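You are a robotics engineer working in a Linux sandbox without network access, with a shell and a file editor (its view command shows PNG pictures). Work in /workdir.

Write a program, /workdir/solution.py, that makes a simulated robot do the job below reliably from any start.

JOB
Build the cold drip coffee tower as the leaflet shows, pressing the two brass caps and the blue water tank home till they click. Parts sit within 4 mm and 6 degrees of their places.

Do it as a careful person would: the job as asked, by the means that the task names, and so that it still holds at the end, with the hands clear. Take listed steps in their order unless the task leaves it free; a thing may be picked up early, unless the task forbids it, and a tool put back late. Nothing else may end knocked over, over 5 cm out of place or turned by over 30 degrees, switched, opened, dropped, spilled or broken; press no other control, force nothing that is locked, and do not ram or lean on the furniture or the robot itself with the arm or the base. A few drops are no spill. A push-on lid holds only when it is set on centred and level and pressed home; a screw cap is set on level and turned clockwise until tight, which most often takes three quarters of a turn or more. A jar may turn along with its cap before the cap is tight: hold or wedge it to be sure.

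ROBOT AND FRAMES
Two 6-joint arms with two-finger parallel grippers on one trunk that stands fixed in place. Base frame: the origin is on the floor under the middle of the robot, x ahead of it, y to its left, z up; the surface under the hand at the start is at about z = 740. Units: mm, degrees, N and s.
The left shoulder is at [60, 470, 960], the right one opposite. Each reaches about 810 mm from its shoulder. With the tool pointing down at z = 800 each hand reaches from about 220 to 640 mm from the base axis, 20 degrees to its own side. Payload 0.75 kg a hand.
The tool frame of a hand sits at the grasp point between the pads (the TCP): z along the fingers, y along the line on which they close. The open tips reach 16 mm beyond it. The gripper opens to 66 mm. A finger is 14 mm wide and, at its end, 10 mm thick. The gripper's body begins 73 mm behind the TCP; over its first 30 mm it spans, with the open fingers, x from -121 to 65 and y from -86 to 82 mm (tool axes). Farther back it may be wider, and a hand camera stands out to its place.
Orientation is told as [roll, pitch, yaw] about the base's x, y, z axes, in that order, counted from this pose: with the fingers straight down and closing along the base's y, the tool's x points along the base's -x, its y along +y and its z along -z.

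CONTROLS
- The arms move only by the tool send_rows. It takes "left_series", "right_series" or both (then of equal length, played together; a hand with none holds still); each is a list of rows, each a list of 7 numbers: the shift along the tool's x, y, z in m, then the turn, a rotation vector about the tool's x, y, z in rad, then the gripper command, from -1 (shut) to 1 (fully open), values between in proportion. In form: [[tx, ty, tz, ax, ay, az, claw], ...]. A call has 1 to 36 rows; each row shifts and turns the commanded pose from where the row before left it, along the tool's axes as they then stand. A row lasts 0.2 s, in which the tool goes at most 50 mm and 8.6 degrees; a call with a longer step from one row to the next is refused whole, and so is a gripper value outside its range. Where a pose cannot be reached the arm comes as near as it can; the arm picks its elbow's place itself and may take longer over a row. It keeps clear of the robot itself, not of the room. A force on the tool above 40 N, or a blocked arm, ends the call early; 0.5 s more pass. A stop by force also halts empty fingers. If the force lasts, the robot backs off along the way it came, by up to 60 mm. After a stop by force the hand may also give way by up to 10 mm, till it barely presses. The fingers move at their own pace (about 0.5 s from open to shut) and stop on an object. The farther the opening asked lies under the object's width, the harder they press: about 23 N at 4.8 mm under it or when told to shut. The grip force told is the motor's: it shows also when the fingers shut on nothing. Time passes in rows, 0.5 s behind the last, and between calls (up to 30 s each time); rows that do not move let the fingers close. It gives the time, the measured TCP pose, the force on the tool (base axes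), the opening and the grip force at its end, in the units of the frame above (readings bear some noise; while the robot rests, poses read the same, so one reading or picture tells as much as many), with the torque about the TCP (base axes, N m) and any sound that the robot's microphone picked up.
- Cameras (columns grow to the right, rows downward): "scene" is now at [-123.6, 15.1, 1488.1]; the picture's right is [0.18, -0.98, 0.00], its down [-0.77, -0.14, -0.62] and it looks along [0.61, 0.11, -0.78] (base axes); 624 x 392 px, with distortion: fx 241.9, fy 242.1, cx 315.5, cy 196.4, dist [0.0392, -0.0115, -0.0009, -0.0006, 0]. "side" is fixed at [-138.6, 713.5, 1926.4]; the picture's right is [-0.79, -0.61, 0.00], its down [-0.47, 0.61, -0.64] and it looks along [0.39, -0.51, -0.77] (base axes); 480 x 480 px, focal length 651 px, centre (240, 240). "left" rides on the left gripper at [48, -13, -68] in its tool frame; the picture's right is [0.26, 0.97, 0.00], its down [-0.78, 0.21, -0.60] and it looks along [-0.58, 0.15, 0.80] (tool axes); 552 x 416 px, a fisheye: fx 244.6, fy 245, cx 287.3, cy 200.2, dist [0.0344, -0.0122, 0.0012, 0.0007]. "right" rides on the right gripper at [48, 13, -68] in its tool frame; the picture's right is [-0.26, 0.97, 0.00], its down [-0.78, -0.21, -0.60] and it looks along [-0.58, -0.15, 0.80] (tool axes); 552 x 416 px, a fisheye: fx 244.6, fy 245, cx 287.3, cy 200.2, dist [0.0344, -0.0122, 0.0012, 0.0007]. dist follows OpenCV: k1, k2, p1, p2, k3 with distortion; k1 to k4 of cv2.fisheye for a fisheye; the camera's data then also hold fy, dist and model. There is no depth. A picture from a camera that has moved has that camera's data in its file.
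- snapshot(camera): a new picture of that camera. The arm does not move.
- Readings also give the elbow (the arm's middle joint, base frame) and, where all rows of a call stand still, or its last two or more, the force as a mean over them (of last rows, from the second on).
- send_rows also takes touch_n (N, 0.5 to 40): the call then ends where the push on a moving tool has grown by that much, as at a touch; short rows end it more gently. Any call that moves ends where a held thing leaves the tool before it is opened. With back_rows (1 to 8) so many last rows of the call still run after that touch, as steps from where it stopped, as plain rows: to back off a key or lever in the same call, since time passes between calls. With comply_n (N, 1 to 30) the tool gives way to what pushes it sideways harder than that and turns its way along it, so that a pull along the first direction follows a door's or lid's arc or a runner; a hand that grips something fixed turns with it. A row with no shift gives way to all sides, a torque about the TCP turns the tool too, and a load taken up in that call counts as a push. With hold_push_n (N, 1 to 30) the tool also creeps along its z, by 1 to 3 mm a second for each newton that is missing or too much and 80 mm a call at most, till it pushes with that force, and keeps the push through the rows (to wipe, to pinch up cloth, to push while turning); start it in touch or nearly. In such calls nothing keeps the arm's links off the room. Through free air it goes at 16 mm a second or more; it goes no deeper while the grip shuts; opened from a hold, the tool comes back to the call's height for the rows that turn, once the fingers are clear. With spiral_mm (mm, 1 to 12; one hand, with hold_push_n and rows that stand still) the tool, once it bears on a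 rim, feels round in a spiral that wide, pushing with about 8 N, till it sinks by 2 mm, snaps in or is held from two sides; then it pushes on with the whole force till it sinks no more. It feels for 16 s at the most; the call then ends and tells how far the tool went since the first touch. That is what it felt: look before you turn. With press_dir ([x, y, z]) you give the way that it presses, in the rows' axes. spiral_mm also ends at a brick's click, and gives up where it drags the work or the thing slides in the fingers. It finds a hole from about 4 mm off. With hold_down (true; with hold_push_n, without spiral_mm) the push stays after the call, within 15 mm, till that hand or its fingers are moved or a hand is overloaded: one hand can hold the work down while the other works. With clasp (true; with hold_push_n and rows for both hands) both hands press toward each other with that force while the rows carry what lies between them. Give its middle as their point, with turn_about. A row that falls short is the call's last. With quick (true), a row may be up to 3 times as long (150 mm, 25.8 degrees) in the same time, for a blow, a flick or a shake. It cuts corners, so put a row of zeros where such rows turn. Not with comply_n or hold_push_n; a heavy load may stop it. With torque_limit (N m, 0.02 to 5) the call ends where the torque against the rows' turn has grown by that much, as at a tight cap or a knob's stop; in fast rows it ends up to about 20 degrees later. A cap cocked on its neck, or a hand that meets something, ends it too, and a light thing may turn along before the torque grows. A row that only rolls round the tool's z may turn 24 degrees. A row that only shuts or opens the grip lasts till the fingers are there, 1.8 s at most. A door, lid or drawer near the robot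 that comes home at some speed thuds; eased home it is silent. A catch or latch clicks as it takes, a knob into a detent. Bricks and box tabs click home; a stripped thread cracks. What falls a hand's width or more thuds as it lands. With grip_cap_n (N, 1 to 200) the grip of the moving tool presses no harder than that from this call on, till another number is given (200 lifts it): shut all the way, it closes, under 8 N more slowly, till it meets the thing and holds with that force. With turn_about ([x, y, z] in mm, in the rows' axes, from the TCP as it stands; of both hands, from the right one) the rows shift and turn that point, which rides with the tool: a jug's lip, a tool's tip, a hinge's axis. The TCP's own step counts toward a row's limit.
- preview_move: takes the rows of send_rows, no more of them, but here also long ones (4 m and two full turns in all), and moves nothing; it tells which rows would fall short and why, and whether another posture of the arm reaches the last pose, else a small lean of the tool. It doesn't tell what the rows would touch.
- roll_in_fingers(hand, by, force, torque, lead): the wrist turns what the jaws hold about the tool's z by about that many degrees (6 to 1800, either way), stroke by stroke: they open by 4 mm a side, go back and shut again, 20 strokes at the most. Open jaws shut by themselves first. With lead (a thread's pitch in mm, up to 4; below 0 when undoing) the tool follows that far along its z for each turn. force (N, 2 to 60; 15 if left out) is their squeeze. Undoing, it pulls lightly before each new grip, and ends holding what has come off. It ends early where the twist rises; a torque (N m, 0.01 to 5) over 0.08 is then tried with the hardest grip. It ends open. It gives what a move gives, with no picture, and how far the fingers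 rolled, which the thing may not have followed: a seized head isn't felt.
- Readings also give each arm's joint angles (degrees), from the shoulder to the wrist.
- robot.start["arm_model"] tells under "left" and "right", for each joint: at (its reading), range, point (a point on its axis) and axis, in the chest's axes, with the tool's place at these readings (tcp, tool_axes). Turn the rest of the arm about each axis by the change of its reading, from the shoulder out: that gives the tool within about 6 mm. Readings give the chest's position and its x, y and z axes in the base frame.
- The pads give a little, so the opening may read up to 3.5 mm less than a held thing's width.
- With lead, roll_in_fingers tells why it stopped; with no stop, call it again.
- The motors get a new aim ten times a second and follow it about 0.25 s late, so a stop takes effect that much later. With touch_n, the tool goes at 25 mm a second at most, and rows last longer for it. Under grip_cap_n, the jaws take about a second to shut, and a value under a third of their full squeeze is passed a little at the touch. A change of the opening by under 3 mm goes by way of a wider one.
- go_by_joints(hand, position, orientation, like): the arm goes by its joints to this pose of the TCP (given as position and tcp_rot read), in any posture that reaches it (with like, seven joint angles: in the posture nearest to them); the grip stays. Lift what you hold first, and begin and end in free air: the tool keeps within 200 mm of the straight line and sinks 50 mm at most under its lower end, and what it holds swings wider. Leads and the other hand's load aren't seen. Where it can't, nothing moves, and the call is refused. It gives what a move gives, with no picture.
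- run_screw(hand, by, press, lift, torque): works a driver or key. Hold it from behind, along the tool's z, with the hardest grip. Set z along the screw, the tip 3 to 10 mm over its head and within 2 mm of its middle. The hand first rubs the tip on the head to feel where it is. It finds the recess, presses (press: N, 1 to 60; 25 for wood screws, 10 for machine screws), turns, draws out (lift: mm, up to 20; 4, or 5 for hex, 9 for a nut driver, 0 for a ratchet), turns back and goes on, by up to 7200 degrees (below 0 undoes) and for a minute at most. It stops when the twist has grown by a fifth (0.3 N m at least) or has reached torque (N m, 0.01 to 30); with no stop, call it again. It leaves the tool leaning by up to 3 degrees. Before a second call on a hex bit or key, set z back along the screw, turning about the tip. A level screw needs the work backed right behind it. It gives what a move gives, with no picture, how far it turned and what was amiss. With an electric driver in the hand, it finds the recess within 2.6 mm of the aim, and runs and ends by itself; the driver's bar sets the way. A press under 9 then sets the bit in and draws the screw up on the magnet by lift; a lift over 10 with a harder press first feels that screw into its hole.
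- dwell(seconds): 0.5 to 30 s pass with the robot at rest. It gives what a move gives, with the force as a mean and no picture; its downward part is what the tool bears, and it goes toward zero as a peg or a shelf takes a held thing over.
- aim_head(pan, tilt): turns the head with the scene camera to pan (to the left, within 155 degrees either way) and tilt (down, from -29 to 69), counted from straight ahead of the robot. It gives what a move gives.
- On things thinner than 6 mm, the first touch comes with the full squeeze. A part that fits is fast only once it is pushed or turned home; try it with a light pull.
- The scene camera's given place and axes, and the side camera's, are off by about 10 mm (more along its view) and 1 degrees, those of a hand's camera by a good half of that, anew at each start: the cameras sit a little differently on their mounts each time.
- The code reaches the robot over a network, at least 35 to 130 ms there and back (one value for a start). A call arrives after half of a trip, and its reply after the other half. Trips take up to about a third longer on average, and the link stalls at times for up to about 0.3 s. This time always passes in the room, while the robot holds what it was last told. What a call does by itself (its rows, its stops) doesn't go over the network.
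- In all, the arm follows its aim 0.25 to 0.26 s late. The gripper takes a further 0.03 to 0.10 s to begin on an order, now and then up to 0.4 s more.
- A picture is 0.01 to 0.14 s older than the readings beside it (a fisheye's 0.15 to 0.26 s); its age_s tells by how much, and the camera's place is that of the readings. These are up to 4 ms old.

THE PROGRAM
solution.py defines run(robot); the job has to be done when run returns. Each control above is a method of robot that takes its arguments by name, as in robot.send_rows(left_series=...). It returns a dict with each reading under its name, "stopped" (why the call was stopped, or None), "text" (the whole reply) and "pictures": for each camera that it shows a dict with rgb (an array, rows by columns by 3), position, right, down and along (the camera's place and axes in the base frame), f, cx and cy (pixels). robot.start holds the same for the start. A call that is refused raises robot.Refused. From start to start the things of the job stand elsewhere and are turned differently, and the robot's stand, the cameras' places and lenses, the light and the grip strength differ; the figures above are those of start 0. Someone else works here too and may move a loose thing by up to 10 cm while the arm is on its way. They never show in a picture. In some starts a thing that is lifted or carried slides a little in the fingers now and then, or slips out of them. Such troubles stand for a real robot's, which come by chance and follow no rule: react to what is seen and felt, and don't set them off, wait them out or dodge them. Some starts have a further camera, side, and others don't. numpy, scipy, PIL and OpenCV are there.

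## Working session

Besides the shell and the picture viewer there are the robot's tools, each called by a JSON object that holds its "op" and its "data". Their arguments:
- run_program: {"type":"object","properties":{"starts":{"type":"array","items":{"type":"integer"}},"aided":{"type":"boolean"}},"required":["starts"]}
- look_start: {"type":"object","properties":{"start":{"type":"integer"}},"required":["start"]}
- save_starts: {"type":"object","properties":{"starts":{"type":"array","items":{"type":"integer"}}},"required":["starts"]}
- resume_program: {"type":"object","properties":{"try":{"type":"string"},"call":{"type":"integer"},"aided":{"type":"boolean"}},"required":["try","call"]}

Start 0 reads:
t: 0.0
left_position: [337.0, 108.7, 981.2]
left_tcp_rot: [0.6, 0.3, 0.1]
left_force: [0.6, 0.3, -0.3]
left_moment: [0.01, 0.02, 0.04]
left_opening: 66.2
left_grip_force: 0.1
left_joint angles: [52.6, 20.4, 0.0, 77.2, -0.1, 83.1, 52.6]
left_elbow: [159.1, 344.2, 1221.4]
right_position: [362.0, -210.7, 1053.4]
right_tcp_rot: [-0.5, 0.5, 0.1]
right_force: [0.2, -0.1, -0.1]
right_moment: [0.03, -0.02, 0.0]
right_opening: 65.6
right_grip_force: 0.1
right_joint angles: [40.7, 7.9, 0.0, 81.3, -0.1, 91.5, 40.6]
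right_elbow: [134.4, -402.0, 1249.0]
chest position: [-0.0, 0.3, 959.9]
chest axes: [[1.0, 0.0004, 0.0], [-0.0004, 1.0, 0.0], [0.0, 0.0, 1.0]]
head pan, tilt: [10.3, 51.7]
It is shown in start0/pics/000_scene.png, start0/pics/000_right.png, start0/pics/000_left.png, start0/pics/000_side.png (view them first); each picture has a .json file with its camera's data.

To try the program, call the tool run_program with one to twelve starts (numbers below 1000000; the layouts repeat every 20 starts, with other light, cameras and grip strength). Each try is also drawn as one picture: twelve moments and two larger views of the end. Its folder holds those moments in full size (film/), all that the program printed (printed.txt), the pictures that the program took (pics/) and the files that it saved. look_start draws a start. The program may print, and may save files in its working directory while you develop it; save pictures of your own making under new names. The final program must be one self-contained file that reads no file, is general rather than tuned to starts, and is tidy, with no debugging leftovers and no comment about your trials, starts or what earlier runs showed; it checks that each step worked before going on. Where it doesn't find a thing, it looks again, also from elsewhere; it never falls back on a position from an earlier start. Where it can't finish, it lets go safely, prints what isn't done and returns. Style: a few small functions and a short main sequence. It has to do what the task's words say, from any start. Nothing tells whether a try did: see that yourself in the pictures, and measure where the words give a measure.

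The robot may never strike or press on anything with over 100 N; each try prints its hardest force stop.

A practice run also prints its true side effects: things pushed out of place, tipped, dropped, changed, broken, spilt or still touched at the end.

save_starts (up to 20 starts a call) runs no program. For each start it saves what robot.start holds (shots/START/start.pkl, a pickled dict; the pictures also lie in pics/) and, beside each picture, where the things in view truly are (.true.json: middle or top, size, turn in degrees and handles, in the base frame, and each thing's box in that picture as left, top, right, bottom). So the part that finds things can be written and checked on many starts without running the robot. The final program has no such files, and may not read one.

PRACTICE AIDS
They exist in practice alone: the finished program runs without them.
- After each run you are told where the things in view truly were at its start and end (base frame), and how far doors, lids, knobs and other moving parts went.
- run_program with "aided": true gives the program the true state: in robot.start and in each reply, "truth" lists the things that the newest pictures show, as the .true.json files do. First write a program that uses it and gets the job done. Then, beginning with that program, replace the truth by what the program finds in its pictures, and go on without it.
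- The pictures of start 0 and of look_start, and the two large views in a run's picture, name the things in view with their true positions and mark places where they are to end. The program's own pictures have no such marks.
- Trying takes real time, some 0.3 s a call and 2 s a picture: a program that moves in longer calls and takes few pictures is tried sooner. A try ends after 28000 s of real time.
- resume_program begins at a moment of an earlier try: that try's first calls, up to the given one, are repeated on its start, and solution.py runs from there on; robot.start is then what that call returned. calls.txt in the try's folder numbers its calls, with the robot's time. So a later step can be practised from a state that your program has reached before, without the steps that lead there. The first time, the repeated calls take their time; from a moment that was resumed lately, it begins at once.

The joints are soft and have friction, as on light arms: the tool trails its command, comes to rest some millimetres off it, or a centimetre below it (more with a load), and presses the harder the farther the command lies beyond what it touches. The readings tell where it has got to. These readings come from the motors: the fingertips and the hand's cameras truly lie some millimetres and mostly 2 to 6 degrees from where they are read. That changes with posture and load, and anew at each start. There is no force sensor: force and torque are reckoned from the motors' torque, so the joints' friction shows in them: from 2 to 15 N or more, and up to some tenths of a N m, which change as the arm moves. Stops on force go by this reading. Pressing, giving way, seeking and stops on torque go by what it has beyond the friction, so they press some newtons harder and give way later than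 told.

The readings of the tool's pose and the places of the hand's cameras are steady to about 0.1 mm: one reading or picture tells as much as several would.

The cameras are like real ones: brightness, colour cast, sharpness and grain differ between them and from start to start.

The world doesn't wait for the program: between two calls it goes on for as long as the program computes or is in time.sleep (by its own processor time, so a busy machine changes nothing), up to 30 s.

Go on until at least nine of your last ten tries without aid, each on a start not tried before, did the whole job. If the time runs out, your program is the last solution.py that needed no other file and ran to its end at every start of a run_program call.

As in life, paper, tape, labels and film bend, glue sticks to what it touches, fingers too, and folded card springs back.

```bash
cd /workdir; ls -laR . | head -50; cat start0/pics/*.json | head -150; nproc; python3 -V
```

```text
.:
total 16
drwxr-xr-x  4 agent agent 4096 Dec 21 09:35 .
drwxr-xr-x 22 root  root  4096 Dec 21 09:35 ..
drwxr-xr-x  2 agent agent 4096 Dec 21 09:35 pics
drwxr-xr-x  3 agent agent 4096 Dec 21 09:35 start0

./pics:
total 8
drwxr-xr-x 2 agent agent 4096 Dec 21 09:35 .
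drwxr-xr-x 4 agent agent 4096 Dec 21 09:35 ..

./start0:
total 12
drwxr-xr-x 3 agent agent 4096 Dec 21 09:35 .
drwxr-xr-x 4 agent agent 4096 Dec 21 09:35 ..
drwxr-xr-x 2 agent agent 4096 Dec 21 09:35 pics

./start0/pics:
total 1208
drwxr-xr-x 2 agent agent   4096 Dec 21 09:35 .
drwxr-xr-x 3 agent agent   4096 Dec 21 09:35 ..
-rw-r--r-- 1 agent agent    269 Jan  1  1970 000_left.json
-rw-r--r-- 1 agent agent 287149 Jan  1  1970 000_left.png
-rw-r--r-- 1 agent agent    273 Jan  1  1970 000_right.json
-rw-r--r-- 1 agent agent 290009 Jan  1  1970 000_right.png
-rw-r--r-- 1 agent agent    275 Jan  1  1970 000_scene.json
-rw-r--r-- 1 agent agent 312229 Jan  1  1970 000_scene.png
-rw-r--r-- 1 agent agent    197 Jan  1  1970 000_side.json
-rw-r--r-- 1 agent agent 312376 Jan  1  1970 000_side.png
{"position": [288.7, 94.6, 1049.1], "right": [-0.257, 0.9664, 0.0114], "down": [0.7776, 0.1998, 0.5961], "along": [0.5737, 0.162, -0.8028], "f": 244.6, "cx": 287.3, "cy": 200.2, "fy": 245.0, "dist": [0.0344, -0.0122, 0.0012, 0.0007], "model": "fisheye", "age_s": 0.242}{"position": [314.2, -197.9, 1121.5], "right": [0.256, 0.9666, -0.0103], "down": [0.7799, -0.2002, 0.593], "along": [0.5712, -0.1598, -0.8051], "f": 244.6, "cx": 287.3, "cy": 200.2, "fy": 245.0, "dist": [0.0344, -0.0122, 0.0012, 0.0007], "model": "fisheye", "age_s": 0.229}{"position": [-123.6, 15.1, 1488.1], "right": [0.1794, -0.9838, 0.0], "down": [-0.772, -0.1408, -0.6198], "along": [0.6098, 0.1112, -0.7847], "f": 241.9, "cx": 315.5, "cy": 196.4, "fy": 242.1, "dist": [0.0392, -0.0115, -0.0009, -0.0006, 0], "model": "radial", "age_s": 0.095}{"position": [-138.6, 713.5, 1926.4], "right": [-0.7932, -0.609, 0.0], "down": [-0.4679, 0.6095, -0.6399], "along": [0.3897, -0.5076, -0.7684], "f": 651.4, "cx": 240.0, "cy": 240.0, "age_s":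 0.085}2
Python 3.13.15
```

View /workdir/start0/pics/000_scene.png

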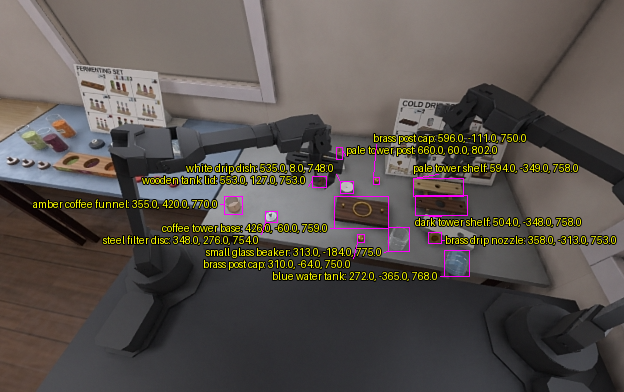

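View /workdir/start0/pics/000_right.png

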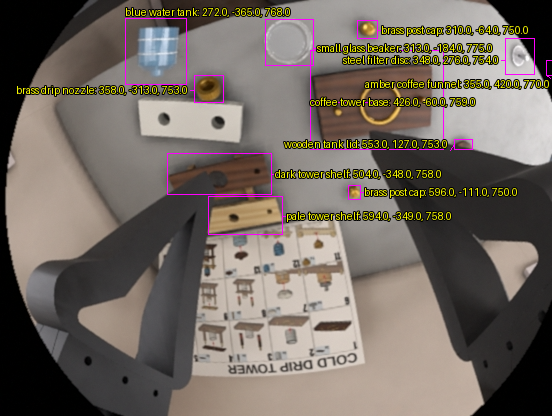

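View /workdir/start0/pics/000_left.png

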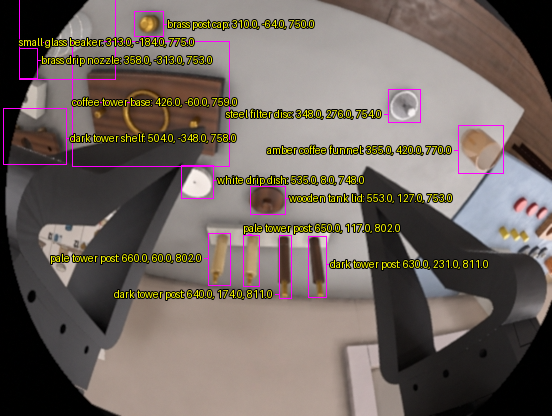

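View /workdir/start0/pics/000_side.png

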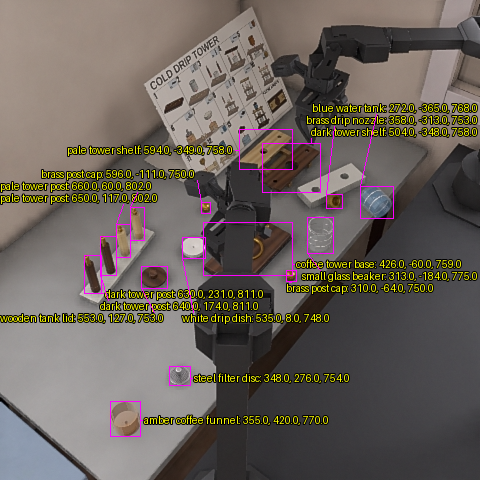

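{"op": "save_starts", "data": {"starts": [0,1,2,3,4,5,6,7,8,9,10,11,12,13,14,15,16,17,18,19]}}

```text
shots/0: start.pkl, pics/000_scene.true.json, pics/000_right.true.json, pics/000_left.true.json, pics/000_side.true.json
shots/1: start.pkl, pics/000_scene.true.json, pics/000_right.true.json, pics/000_left.true.json, pics/000_side.true.json
shots/2: start.pkl, pics/000_scene.true.json, pics/000_right.true.json, pics/000_left.true.json, pics/000_side.true.json
shots/3: start.pkl, pics/000_scene.true.json, pics/000_right.true.json, pics/000_left.true.json, pics/000_side.true.json
shots/4: start.pkl, pics/000_scene.true.json, pics/000_right.true.json, pics/000_left.true.json, pics/000_side.true.json
shots/5: start.pkl, pics/000_scene.true.json, pics/000_right.true.json, pics/000_left.true.json, pics/000_side.true.json
shots/6: start.pkl, pics/000_scene.true.json, pics/000_right.true.json, pics/000_left.true.json, pics/000_side.true.json
shots/7: start.pkl, pics/000_scene.true.json, pics/000_right.true.json, pics/000_left.true.json, pics/000_side.true.json
shots/8: start.pkl, pics/000_scene.true.json, pics/000_right.true.json, pics/000_left.true.json, pics/000_side.true.json
shots/9: start.pkl, pics/000_scene.true.json, pics/000_right.true.json, pics/000_left.true.json, pics/000_side.true.json
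shots/10: start.pkl, pics/000_scene.true.json, pics/000_right.true.json, pics/000_left.true.json, pics/000_side.true.json
shots/11: start.pkl, pics/000_scene.true.json, pics/000_right.true.json, pics/000_left.true.json, pics/000_side.true.json
shots/12: start.pkl, pics/000_scene.true.json, pics/000_right.true.json, pics/000_left.true.json, pics/000_side.true.json
shots/13: start.pkl, pics/000_scene.true.json, pics/000_right.true.json, pics/000_left.true.json, pics/000_side.true.json
shots/14: start.pkl, pics/000_scene.true.json, pics/000_right.true.json, pics/000_left.true.json, pics/000_side.true.json
shots/15: start.pkl, pics/000_scene.true.json, pics/000_right.true.json, pics/000_left.true.json, pics/000_side.true.json
shots/16: start.pkl, pics/000_scene.true.json, pics/000_right.true.json, pics/000_left.true.json, pics/000_side.true.json
shots/17: start.pkl, pics/000_scene.true.json, pics/000_right.true.json, pics/000_left.true.json, pics/000_side.true.json
shots/18: start.pkl, pics/000_scene.true.json, pics/000_right.true.json, pics/000_left.true.json, pics/000_side.true.json
shots/19: start.pkl, pics/000_scene.true.json, pics/000_right.true.json, pics/000_left.true.json, pics/000_side.true.json
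```

```bash
cd /workdir; ls shots/0 shots/0/pics; cat shots/0/pics/000_side.true.json; echo; python3 -c "
import pickle
d=pickle.load(open('shots/0/start.pkl','rb'))
for k,v in d.items():
    if k=='pictures':
        for n,p in v.items(): print(n,{a:(b if a!='rgb' else b.shape) for a,b in p.items()})
    else: print(k,':',v)
"; pip list 2>/dev/null; free -g
```

```text
shots/0:
pics
start.pkl

shots/0/pics:
000_left.json
000_left.png
000_left.true.json
000_right.json
000_right.png
000_right.true.json
000_scene.json
000_scene.png
000_scene.true.json
000_side.json
000_side.png
000_side.true.json
{"time_s": 0.0, "things": [{"name": "coffee tower base", "centre": [426.0, -60.0, 759.0], "size": [200.0, 110.0, 38.0], "yaw": -90.0, "tilt": 0, "foot_top_z": [740.0, 778.0], "box": [203, 222, 292, 275]}, {"name": "dark tower post", "centre": [630.0, 231.0, 811.0], "size": [21.0, 21.0, 119.0], "yaw": -80.0, "tilt": 0, "foot_top_z": [752.0, 871.0], "box": [84, 255, 101, 293]}, {"name": "pale tower post", "centre": [650.0, 117.0, 802.0], "size": [21.0, 21.0, 100.0], "yaw": -80.0, "tilt": 0, "foot_top_z": [752.0, 852.0], "box": [116, 224, 130, 257]}, {"name": "dark tower post", "centre": [640.0, 174.0, 811.0], "size": [21.0, 21.0, 119.0], "yaw": -80.0, "tilt": 0, "foot_top_z": [752.0, 871.0], "box": [100, 236, 116, 275]}, {"name": "pale tower post", "centre": [660.0, 60.0, 802.0], "size": [21.0, 21.0, 100.0], "yaw": -80.0, "tilt": 0, "foot_top_z": [752.0, 852.0], "box": [130, 207, 144, 240]}, {"name": "dark tower shelf", "centre": [504.0, -348.0, 758.0], "size": [180.0, 56.0, 9.0], "yaw": -90.0, "tilt": 0, "foot_top_z": [754.0, 763.0], "box": [262, 143, 320, 192]}, {"name": "pale tower shelf", "centre": [594.0, -349.0, 758.0], "size": [180.0, 56.0, 9.0], "yaw": -90.0, "tilt": 0, "foot_top_z":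 [754.0, 763.0], "box": [239, 129, 292, 169]}, {"name": "small glass beaker", "centre": [313.0, -184.0, 775.0], "size": [56.0, 56.0, 70.0], "yaw": 157.0, "tilt": 0, "foot_top_z": [740.0, 810.0], "box": [307, 217, 333, 253]}, {"name": "amber coffee funnel", "centre": [355.0, 420.0, 770.0], "size": [52.0, 52.0, 60.0], "yaw": -51.0, "tilt": 0, "foot_top_z": [740.0, 800.0], "box": [110, 401, 140, 436]}, {"name": "steel filter disc", "centre": [348.0, 276.0, 754.0], "size": [43.0, 43.0, 28.0], "yaw": -102.0, "tilt": 0, "foot_top_z": [740.0, 768.0], "box": [169, 366, 190, 385]}, {"name": "white drip dish", "centre": [535.0, 8.0, 748.0], "size": [55.0, 55.0, 17.0], "yaw": 24.0, "tilt": 0, "foot_top_z": [740.0, 757.0], "box": [182, 237, 205, 258]}, {"name": "brass drip nozzle", "centre": [358.0, -313.0, 753.0], "size": [36.0, 36.0, 34.0], "yaw": 148.0, "tilt": 50, "foot_top_z": [726.0, 780.0], "box": [326, 194, 342, 208]}, {"name": "wooden tank lid", "centre": [553.0, 127.0, 753.0], "size": [58.0, 58.0, 26.0], "yaw": -175.0, "tilt": 0, "foot_top_z": [740.0, 766.0], "box": [141, 266, 167, 288]}, {"name": "brass post cap", "centre": [310.0, -64.0, 750.0], "size": [22.0, 22.0, 20.0], "yaw": -24.0, "tilt": 0, "foot_top_z": [740.0, 760.0], "box": [286, 270, 296, 281]}, {"name": "brass post cap", "centre": [596.0, -111.0, 750.0], "size": [22.0, 22.0, 20.0], "yaw": 174.0, "tilt": 0, "foot_top_z": [740.0, 760.0], "box": [201, 202, 210, 213]}, {"name": "blue water tank", "centre": [272.0, -365.0, 768.0], "size": [58.0, 58.0, 72.0], "yaw": -112.0, "tilt": 90, "foot_top_z": [734.0, 803.0], "box": [360, 186, 393, 218]}]}
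stopped : None
text : t: 0.0
left_position: [337.0, 108.7, 981.2]
left_tcp_rot: [0.6, 0.3, 0.1]
left_force: [0.6, 0.3, -0.3]
left_moment: [0.01, 0.02, 0.04]
left_opening: 66.2
left_grip_force: 0.1
left_joint angles: [52.6, 20.4, 0.0, 77.2, -0.1, 83.1, 52.6]
left_elbow: [159.1, 344.2, 1221.4]
right_position: [362.0, -210.7, 1053.4]
right_tcp_rot: [-0.5, 0.5, 0.1]
right_force: [0.2, -0.1, -0.1]
right_moment: [0.03, -0.02, 0.0]
right_opening: 65.6
right_grip_force: 0.1
right_joint angles: [40.7, 7.9, 0.0, 81.3, -0.1, 91.5, 40.6]
right_elbow: [134.4, -402.0, 1249.0]
chest position: [-0.0, 0.3, 959.9]
chest axes: [[1.0, 0.0004, 0.0], [-0.0004, 1.0, 0.0], [0.0, 0.0, 1.0]]
head pan, tilt: [10.3, 51.7]
t : 0.0
left_position : [337.0, 108.7, 981.2]
left_tcp_rot : [0.6, 0.3, 0.1]
left_force : [0.6, 0.3, -0.3]
left_moment : [0.01, 0.02, 0.04]
left_opening : 66.2
left_grip_force : 0.1
left_joint angles : [52.6, 20.4, 0.0, 77.2, -0.1, 83.1, 52.6]
left_elbow : [159.1, 344.2, 1221.4]
right_position : [362.0, -210.7, 1053.4]
right_tcp_rot : [-0.5, 0.5, 0.1]
right_force : [0.2, -0.1, -0.1]
right_moment : [0.03, -0.02, 0.0]
right_opening : 65.6
right_grip_force : 0.1
right_joint angles : [40.7, 7.9, 0.0, 81.3, -0.1, 91.5, 40.6]
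right_elbow : [134.4, -402.0, 1249.0]
chest position : [-0.0, 0.3, 959.9]
chest axes : [[1.0, 0.0004, 0.0], [-0.0004, 1.0, 0.0], [0.0, 0.0, 1.0]]
head pan, tilt : [10.3, 51.7]
scene {'position': array([-123.6,   15.1, 1488.1]), 'right': array([ 0.1794, -0.9838,  0.    ]), 'down': array([-0.772 , -0.1408, -0.6198]), 'along': array([ 0.6098,  0.1112, -0.7847]), 'f': 241.9, 'cx': 315.5, 'cy': 196.4, 'fy': 242.1, 'dist': array([ 0.0392, -0.0115, -0.0009, -0.0006,  0.    ]), 'model': 'radial', 'age_s': 0.095, 'rgb': (392, 624, 3)}
right {'position': array([ 314.2, -197.9, 1121.5]), 'right': array([ 0.256 ,  0.9666, -0.0103]), 'down': array([ 0.7799, -0.2002,  0.593 ]), 'along': array([ 0.5712, -0.1598, -0.8051]), 'f': 244.6, 'cx': 287.3, 'cy': 200.2, 'fy': 245.0, 'dist': array([ 0.0344, -0.0122,  0.0012,  0.0007]), 'model': 'fisheye', 'age_s': 0.229, 'rgb': (416, 552, 3)}
left {'position': array([ 288.7,   94.6, 1049.1]), 'right': array([-0.257 ,  0.9664,  0.0114]), 'down': array([0.7776, 0.1998, 0.5961]), 'along': array([ 0.5737,  0.162 , -0.8028]), 'f': 244.6, 'cx': 287.3, 'cy': 200.2, 'fy': 245.0, 'dist': array([ 0.0344, -0.0122,  0.0012,  0.0007]), 'model': 'fisheye', 'age_s': 0.242, 'rgb': (416, 552, 3)}
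side {'position': array([-138.6,  713.5, 1926.4]), 'right': array([-0.7932, -0.609 ,  0.    ]), 'down': array([-0.4679,  0.6095, -0.6399]), 'along': array([ 0.3897, -0.5076, -0.7684]), 'f': 651.4, 'cx': 240.0, 'cy': 240.0, 'age_s': 0.085, 'rgb': (480, 480, 3)}
arm_model : {'left': {'at': [52.57, 20.4, 0.0, 77.17, -0.1, 83.12, 52.62], 'range': [[-175.0, 175.0], [-104.0, 70.0], [0.0, 0.0], [2.0, 178.0], [-175.0, 175.0], [-105.0, 126.0], [-175.0, 175.0]], 'point': [[60.0, 470.0, -48.0], [60.0, 470.0, 0.0], [60.0, 470.0, 0.0], [157.5, 342.6, 260.4], [278.0, 185.2, 234.1], [338.2, 106.5, 220.9], [337.6, 107.6, 116.1]], 'axis': [[0.0, 0.0, -1.0], [0.7941, 0.6077, 0.0], [0.0, 0.0, 0.0], [0.7941, 0.6077, 0.0], [-0.6024, 0.7872, 0.1318], [0.7943, 0.6075, 0.0018], [0.0059, -0.0107, 0.9999]], 'slides': [False, False, False, False, False, False, False], 'tcp': [337.1, 108.6, 21.1], 'tool_axes': [[-1.0, -0.0013, 0.0051], [-0.0013, 0.9999, 0.0107], [-0.0051, 0.0107, -0.9999]]}, 'right': {'at': [40.69, 7.93, 0.0, 81.29, -0.05, 91.5, 40.6], 'range': [[-175.0, 175.0], [-104.0, 70.0], [0.0, 0.0], [2.0, 178.0], [-175.0, 175.0], [-105.0, 126.0], [-175.0, 175.0]], 'point': [[60.0, -470.0, -48.1], [60.0, -470.0, 0.0], [60.0, -470.0, 0.0], [136.1, -404.5, 288.9], [287.7, -274.2, 291.6], [363.6, -209.0, 293.0], [362.6, -209.9, 188.2]], 'axis': [[0.0, 0.0, 1.0], [-0.652, 0.7582, 0.0], [0.0, 0.0, 0.0], [-0.652, 0.7582, 0.0], [0.7581, 0.6519, 0.0135], [-0.652, 0.7582, -0.0009], [-0.009, -0.0089, -0.9999]], 'slides': [False, False, False, False, False, False, False], 'tcp': [361.8, -210.8, 93.2], 'tool_axes': [[-1.0, -0.0007, 0.0082], [-0.0008, 1.0, -0.0089], [-0.0082, -0.0089, -0.9999]]}}
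               total        used        free      shared  buff/cache   available
Mem:               3           0           3           0           0           3
Swap:              0           0           0
```

```bash
cd /workdir; cat > tr.py <<'E'
import json,glob,pickle
def truth(s):
    out={}
    for f in glob.glob(f'shots/{s}/pics/*.true.json'):
        for t in json.load(open(f))['things']:
            out[(t['name'],tuple(t['centre']))]=t
    return [out[k] for k in sorted(out)]
if __name__=='__main__':
  for s in range(20):
    d=pickle.load(open(f'shots/{s}/start.pkl','rb'))
    print('==',s,d['left_position'],d['right_position'],d['head pan, tilt'],d['chest position'],list(d['pictures']),d['pictures']['scene']['position'])
    for t in truth(s): print('  ',t['name'][:20].ljust(20),[int(v) for v in t['centre']],[int(v) for v in t['size']],int(t['yaw']),t['tilt'])
E
python3 tr.py | head -190; python3 -c "import cv2,scipy,numpy;print(cv2.__version__,scipy.__version__,numpy.__version__)"; python3 -c "import matplotlib"; python3 -c "import torch";  python3 -c "import sklearn"; which gcc g++ cc
```

```text
== 0 [337.0, 108.7, 981.2] [362.0, -210.7, 1053.4] [10.3, 51.7] [-0.0, 0.3, 959.9] ['scene', 'right', 'left', 'side'] [-123.6   15.1 1488.1]
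   amber coffee funnel  [355, 420, 770] [52, 52, 60] -51 0
   blue water tank      [272, -365, 768] [58, 58, 72] -112 90
   brass drip nozzle    [358, -313, 753] [36, 36, 34] 148 50
   brass post cap       [310, -64, 750] [22, 22, 20] -24 0
   brass post cap       [596, -111, 750] [22, 22, 20] 174 0
   coffee tower base    [426, -60, 759] [200, 110, 38] -90 0
   dark tower post      [630, 231, 811] [21, 21, 119] -80 0
   dark tower post      [640, 174, 811] [21, 21, 119] -80 0
   dark tower shelf     [504, -348, 758] [180, 56, 9] -90 0
   pale tower post      [650, 117, 802] [21, 21, 100] -80 0
   pale tower post      [660, 60, 802] [21, 21, 100] -80 0
   pale tower shelf     [594, -349, 758] [180, 56, 9] -90 0
   small glass beaker   [313, -184, 775] [56, 56, 70] 157 0
   steel filter disc    [348, 276, 754] [43, 43, 28] -102 0
   white drip dish      [535, 8, 748] [55, 55, 17] 24 0
   wooden tank lid      [553, 127, 753] [58, 58, 26] -175 0
== 1 [298.3, 191.7, 1085.7] [278.2, -81.9, 1055.2] [-8.6, 48.5] [0.3, 0.2, 960.0] ['scene', 'right', 'left', 'side'] [-119.6  -13.3 1492.9]
   amber coffee funnel  [586, 22, 770] [52, 52, 60] 172 0
   blue water tank      [287, -288, 776] [58, 58, 72] -41 0
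   brass drip nozzle    [502, -97, 757] [36, 36, 34] 140 0
   brass post cap       [493, -153, 750] [22, 22, 20] 77 0
   brass post cap       [530, 79, 750] [22, 22, 20] 172 0
   coffee tower base    [369, 48, 759] [200, 110, 38] -89 0
   dark tower post      [660, 232, 811] [21, 21, 119] -115 0
   dark tower post      [684, 285, 811] [21, 21, 119] -115 0
   dark tower shelf     [472, -329, 758] [180, 56, 9] -85 0
   pale tower post      [611, 127, 802] [21, 21, 100] -115 0
   pale tower post      [635, 179, 802] [21, 21, 100] -115 0
   pale tower shelf     [562, -321, 758] [180, 56, 9] -85 0
   small glass beaker   [395, -154, 775] [56, 56, 70] -90 0
   steel filter disc    [379, 245, 754] [43, 43, 28] -4 0
   white drip dish      [314, -152, 748] [55, 55, 17] -92 0
   wooden tank lid      [482, 254, 753] [58, 58, 26] 80 0
== 2 [318.4, 155.5, 1050.9] [387.7, -157.0, 978.2] [-1.3, 59.2] [-0.0, -0.1, 959.8] ['scene', 'right', 'left', 'side'] [-131.7   -1.7 1477.6]
   amber coffee funnel  [509, 401, 770] [52, 52, 60] 64 0
   blue water tank      [287, -66, 776] [58, 58, 72] -26 0
   brass drip nozzle    [304, -147, 757] [36, 36, 34] -41 0
   brass post cap       [325, -378, 750] [22, 22, 20] 104 0
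   brass post cap       [421, -189, 750] [22, 22, 20] -24 0
   coffee tower base    [536, -26, 759] [200, 110, 38] 87 0
   dark tower post      [663, 260, 811] [21, 21, 119] -90 0
   dark tower post      [664, 318, 811] [21, 21, 119] -90 0
   dark tower shelf     [480, -346, 758] [180, 56, 9] -87 0
   pale tower post      [662, 144, 802] [21, 21, 100] -90 0
   pale tower post      [663, 202, 802] [21, 21, 100] -90 0
   pale tower shelf     [570, -341, 758] [180, 56, 9] -87 0
   small glass beaker   [429, 243, 775] [56, 56, 70] -88 0
   steel filter disc    [413, 78, 754] [43, 43, 28] 26 0
   white drip dish      [407, -49, 748] [55, 55, 17] -135 0
   wooden tank lid      [325, 264, 753] [58, 58, 26] -134 0
== 3 [267.9, 112.6, 1083.6] [298.7, -190.7, 1085.3] [-7.1, 44.8] [0.1, 0.0, 960.0] ['scene', 'right', 'left', 'side'] [-115.5  -11.4 1498.7]
   amber coffee funnel  [340, 415, 770] [52, 52, 60] -98 0
   blue water tank      [365, -487, 776] [58, 58, 72] -175 0
   brass drip nozzle    [291, 4, 757] [36, 36, 34] 1 0
   brass post cap       [588, -44, 750] [22, 22, 20] 158 0
   brass post cap       [595, -92, 750] [22, 22, 20] 96 0
   coffee tower base    [431, -85, 759] [200, 110, 38] 108 0
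   dark tower post      [551, 320, 811] [21, 21, 119] -119 0
   dark tower post      [579, 371, 811] [21, 21, 119] -119 0
   dark tower shelf     [469, -317, 758] [180, 56, 9] -96 0
   pale tower post      [496, 218, 802] [21, 21, 100] -119 0
   pale tower post      [523, 269, 802] [21, 21, 100] -119 0
   pale tower shelf     [558, -326, 758] [180, 56, 9] -96 0
   small glass beaker   [482, 103, 775] [56, 56, 70] 5 0
   steel filter disc    [312, 279, 754] [43, 43, 28] -18 0
   white drip dish      [386, 276, 748] [55, 55, 17] 95 0
   wooden tank lid      [333, 170, 753] [58, 58, 26] 106 0
== 4 [282.6, 66.1, 1061.6] [464.4, -344.1, 984.5] [-11.2, 56.8] [-0.0, 0.2, 960.0] ['scene', 'right', 'left', 'side'] [-130.   -15.2 1480.8]
   amber coffee funnel  [440, 261, 770] [52, 52, 60] -170 0
   blue water tank      [284, -468, 768] [58, 58, 72] 107 90
   brass drip nozzle    [305, -307, 757] [36, 36, 34] -115 0
   brass post cap       [307, -373, 750] [22, 22, 20] 45 0
   brass post cap       [333, -13, 750] [22, 22, 20] -130 0
   coffee tower base    [452, -145, 759] [200, 110, 38] -23 0
   dark tower post      [621, 258, 811] [21, 21, 119] -92 0
   dark tower post      [622, 316, 811] [21, 21, 119] -92 0
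   dark tower shelf     [498, -365, 758] [180, 56, 9] -97 0
   pale tower post      [617, 142, 802] [21, 21, 100] -92 0
   pale tower post      [619, 200, 802] [21, 21, 100] -92 0
   pale tower shelf     [588, -376, 758] [180, 56, 9] -97 0
   small glass beaker   [355, 316, 775] [56, 56, 70] -78 0
   steel filter disc    [483, 65, 754] [43, 43, 28] 10 0
   white drip dish      [634, -44, 748] [55, 55, 17] 25 0
   wooden tank lid      [421, 159, 753] [58, 58, 26] -180 0
== 5 [353.0, 684.3, 1021.0] [352.1, -226.4, 1084.9] [-6.7, 48.7] [-0.1, 0.0, 959.9] ['scene', 'right', 'left', 'side'] [-118.4  -10.4 1491.4]
   amber coffee funnel  [384, 60, 770] [52, 52, 60] 152 0
   blue water tank      [349, -477, 776] [58, 58, 72] 12 0
   brass drip nozzle    [307, -277, 757] [36, 36, 34] -122 0
   brass post cap       [318, -137, 750] [22, 22, 20] 56 0
   brass post cap       [412, -13, 750] [22, 22, 20] 51 0
   coffee tower base    [481, -160, 759] [200, 110, 38] 177 0
   dark tower post      [664, 263, 811] [21, 21, 119] -119 0
   dark tower post      [692, 314, 811] [21, 21, 119] -119 0
   dark tower shelf     [496, -399, 758] [180, 56, 9] -79 0
   pale tower post      [608, 161, 802] [21, 21, 100] -119 0
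   pale tower post      [636, 212, 802] [21, 21, 100] -119 0
   pale tower shelf     [585, -381, 758] [180, 56, 9] -79 0
   small glass beaker   [642, 23, 775] [56, 56, 70] -4 0
   steel filter disc    [401, 212, 754] [43, 43, 28] -42 0
   white drip dish      [488, 75, 748] [55, 55, 17] 22 0
   wooden tank lid      [464, 298, 753] [58, 58, 26] 67 0
== 6 [344.6, 237.9, 1039.4] [330.0, -128.1, 1058.1] [5.6, 59.1] [-0.2, -0.0, 960.1] ['scene', 'right', 'left', 'side'] [-132.     7.3 1477.6]
   amber coffee funnel  [386, 157, 770] [52, 52, 60] 57 0
   blue water tank      [285, -369, 768] [58, 58, 72] -33 90
   brass drip nozzle    [304, -86, 757] [36, 36, 34] 102 0
   brass post cap       [323, 79, 750] [22, 22, 20] -162 0
   brass post cap       [401, -430, 750] [22, 22, 20] -22 0
   coffee tower base    [428, -21, 759] [200, 110, 38] -85 0
   dark tower post      [483, 314, 811] [21, 21, 119] -89 0
   dark tower post      [484, 256, 811] [21, 21, 119] -89 0
   dark tower shelf     [489, -366, 758] [180, 56, 9] -96 0
   pale tower post      [485, 198, 802] [21, 21, 100] -89 0
   pale tower post      [486, 140, 802] [21, 21, 100] -89 0
   pale tower shelf     [578, -375, 758] [180, 56, 9] -96 0
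   small glass beaker   [579, 43, 775] [56, 56, 70] 31 0
   steel filter disc    [335, 409, 754] [43, 43, 28] 61 0
   white drip dish      [636, 233, 748] [55, 55, 17] 168 0
   wooden tank lid      [467, 443, 753] [58, 58, 26] -12 0
== 7 [332.5, 121.5, 1038.6] [354.3, -222.8, 1048.6] [-17.1, 44.0] [0.1, -0.3, 959.9] ['scene', 'right', 'left', 'side'] [-118.1  -27.4 1499.9]
   amber coffee funnel  [296, -33, 770] [52, 52, 60] 93 0
   blue water tank      [391, -484, 776] [58, 58, 72] 73 0
   brass drip nozzle    [302, -421, 757] [36, 36, 34] -179 0
   brass post cap       [427, 11, 750] [22, 22, 20] 162 0
   brass post cap       [558, 55, 750] [22, 22, 20] 35 0
   coffee tower base    [457, -102, 759] [200, 110, 38] -162 0
   dark tower post      [452, 176, 811] [21, 21, 119] -125 0
   dark tower post      [485, 223, 811] [21, 21, 119] -125 0
   dark tower shelf     [496, -371, 758] [180, 56, 9] -92 0
   pale tower post      [386, 80, 802] [21, 21, 100] -125 0
   pale tower post      [419, 128, 802] [21, 21, 100] -125 0
   pale tower shelf     [586, -374, 758] [180, 56, 9] -92 0
   small glass beaker   [598, 172, 775] [56, 56, 70] -78 0
   steel filter disc    [578, 359, 754] [43, 43, 28] 108 0
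   white drip dish      [638, 61, 748] [55, 55, 17] -53 0
   wooden tank lid      [410, 324, 753] [58, 58, 26] 91 0
== 8 [339.7, 100.0, 997.2] [306.6, -177.4, 1084.2] [-16.2, 54.4] [-0.2, -0.1, 960.3] ['scene', 'right', 'left', 'side'] [-128.8  -22.7 1484. ]
   amber coffee funnel  [397, 331, 770] [52, 52, 60] 145 0
   blue water tank      [291, -296, 776] [58, 58, 72] -40 0
   brass drip nozzle    [309, -119, 757] [36, 36, 34] 59 0
   brass post cap       [341, -488, 750] [22, 22, 20] -37 0
   brass post cap       [564, -28, 750] [22, 22, 20] 150 0
   coffee tower base    [420, -103, 759] [200, 110, 38] 82 0
   dark tower post      [616, 314, 811] [21, 21, 119] -74 0
   dark tower post      [632, 258, 811] [21, 21, 119] -74 0
   dark tower shelf     [485, -367, 758] [180, 56, 9] -96 0
   pale tower post      [648, 202, 802] [21, 21, 100] -74 0
   pale tower post      [663, 146, 802] [21, 21, 100] -74 0
   pale tower shelf     [575, -376, 758] [180, 56, 9] -96 0
   small glass beaker   [365, 147, 775] [56, 56, 70] 152 0
   steel filter disc    [377, 55, 754] [43, 43, 28] 123 0
   white drip dish      [465, 206, 748] [55, 55, 17] -13 0
   wooden tank lid      [561, 46, 753] [58, 58, 26] 178 0
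== 9 [343.0, 87.3, 1001.8] [429.3, -312.9, 1016.0] [1.0, 46.2] [-0.1, 0.2, 960.0] ['scene', 'right', 'left', 'side'] [-116.2    1.6 1496.5]
   amber coffee funnel  [306, 54, 770] [52, 52, 60] -128 0
   blue water tank      [428, -264, 776] [58, 58, 72] -16 0
   brass drip nozzle    [533, -222, 757] [36, 36, 34] 171 0
   brass post cap       [295, -181, 750] [22, 22, 20] 147 0
   brass post cap       [402, -335, 750] [22, 22, 20] 92 0
   coffee tower base    [473, -77, 759] [200, 110, 38] -179 0
   dark tower post      [384, 205, 811] [21, 21, 119] -89 0
   dark tower post      [386, 147, 811] [21, 21, 119] -89 0
   dark tower shelf     [457, -480, 758] [180, 56, 9] -97 0
   pale tower post      [387, 89, 802] [21, 21, 100] -89 0
   pale tower post      [389, 31, 802] [21, 21, 100] -89 0
   pale tower shelf     [546, -490, 758] [180, 56, 9] -97 0
   small glass beaker   [283, 196, 775] [56, 56, 70] 116 0
   steel filter disc    [437, 328, 754] [43, 43, 28] -37 0
   white drip dish      [616, 188, 748] [55, 55, 17] -97 0
   wooden tank lid      [264, -69, 753] [58, 58, 26] 73 0
== 10 [335.3, 113.9, 1012.5] [403.4, -233.1, 996.0] [-4.6, 56.5] [-0.1, 0.1, 960.0] ['scene', 'right', 'left', 'side'] [-128.4   -6.3 1481.2]
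   amber coffee funnel  [365, 129, 770] [52, 52, 60] -30 0
   blue water tank      [329, -361, 776] [58, 58, 72] 105 0
   brass drip nozzle    [485, -225, 757] [36, 36, 34] 165 0
   brass post cap       [350, -224, 750] [22, 22, 20] 23 0
   brass post cap       [564, -11, 750] [22, 22, 20] -91 0
   coffee tower base    [384, -84, 759] [200, 110, 38] 34 0
   dark tower post      [570, 268, 811] [21, 21, 119] -90 0
   dark tower post      [570, 326, 811] [21, 21, 119] -90 0
   dark tower shelf     [503, -358, 758] [180, 56, 9] -89 0
   pale tower post      [570, 152, 802] [21, 21, 100] -90 0
   pale tower post      [570, 210, 802] [21, 21, 100] -90 0
   pale tower shelf     [593, -357, 758] [180, 56, 9] -89 0
   small glass beaker   [379, 316, 775] [56, 56, 70] 123 0
   steel filter disc    [451, 99, 754] [43, 43, 28] -20 0
   white drip dish      [547, 81, 748] [55, 55, 17] 88 0
   wooden tank lid      [676, 200, 753] [58, 58, 26] 129 0
== 11 [322.8, 144.5, 1019.2] [378.9, -176.2, 983.9] [0.5, 50.1] [-0.1, -0.1, 959.9] ['scene', 'right', 'left', 'side'] [-1.2040e+02  7.0000e-01  1.4904e+03]
   amber coffee funnel  [392, 388, 770] [52, 52, 60] 90 0
   blue water tank      [628, -228, 776] [58, 58, 72] -101 0
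4.12.0 1.16.1 2.3.5Traceback (most recent call last):
  File "<string>", line 1, in <module>
    import matplotlib
ModuleNotFoundError: No module named 'matplotlib'
Traceback (most recent call last):
  File "<string>", line 1, in <module>
    import torch
ModuleNotFoundError: No module named 'torch'
Traceback (most recent call last):
  File "<string>", line 1, in <module>
    import sklearn
ModuleNotFoundError: No module named 'sklearn'
which: no gcc in (/usr/local/sbin:/usr/local/bin:/usr/sbin:/usr/bin:/sbin:/bin)
which: no g++ in (/usr/local/sbin:/usr/local/bin:/usr/sbin:/usr/bin:/sbin:/bin)
which: no cc in (/usr/local/sbin:/usr/local/bin:/usr/sbin:/usr/bin:/sbin:/bin)
```

```bash
cd /workdir; mkdir -p v; python3 -c "
from PIL import Image
for a in range(0,20,10):
    W=Image.new('RGB',(2*900,5*400))
    for i in range(10):
        im=Image.open(f'shots/{a+i}/pics/000_scene.png').crop((130,70,580,270+40)).resize((900,480),Image.LANCZOS).crop((0,40,900,440))
        W.paste(im,((i%2)*900,(i//2)*400))
    W.save(f'v/sc{a}.png')
Image.open('shots/0/pics/000_side.png').crop((130,0,320,180)).resize((1330,1260),Image.LANCZOS).save('v/leaf.png')
"
```

```text
(no output)
```

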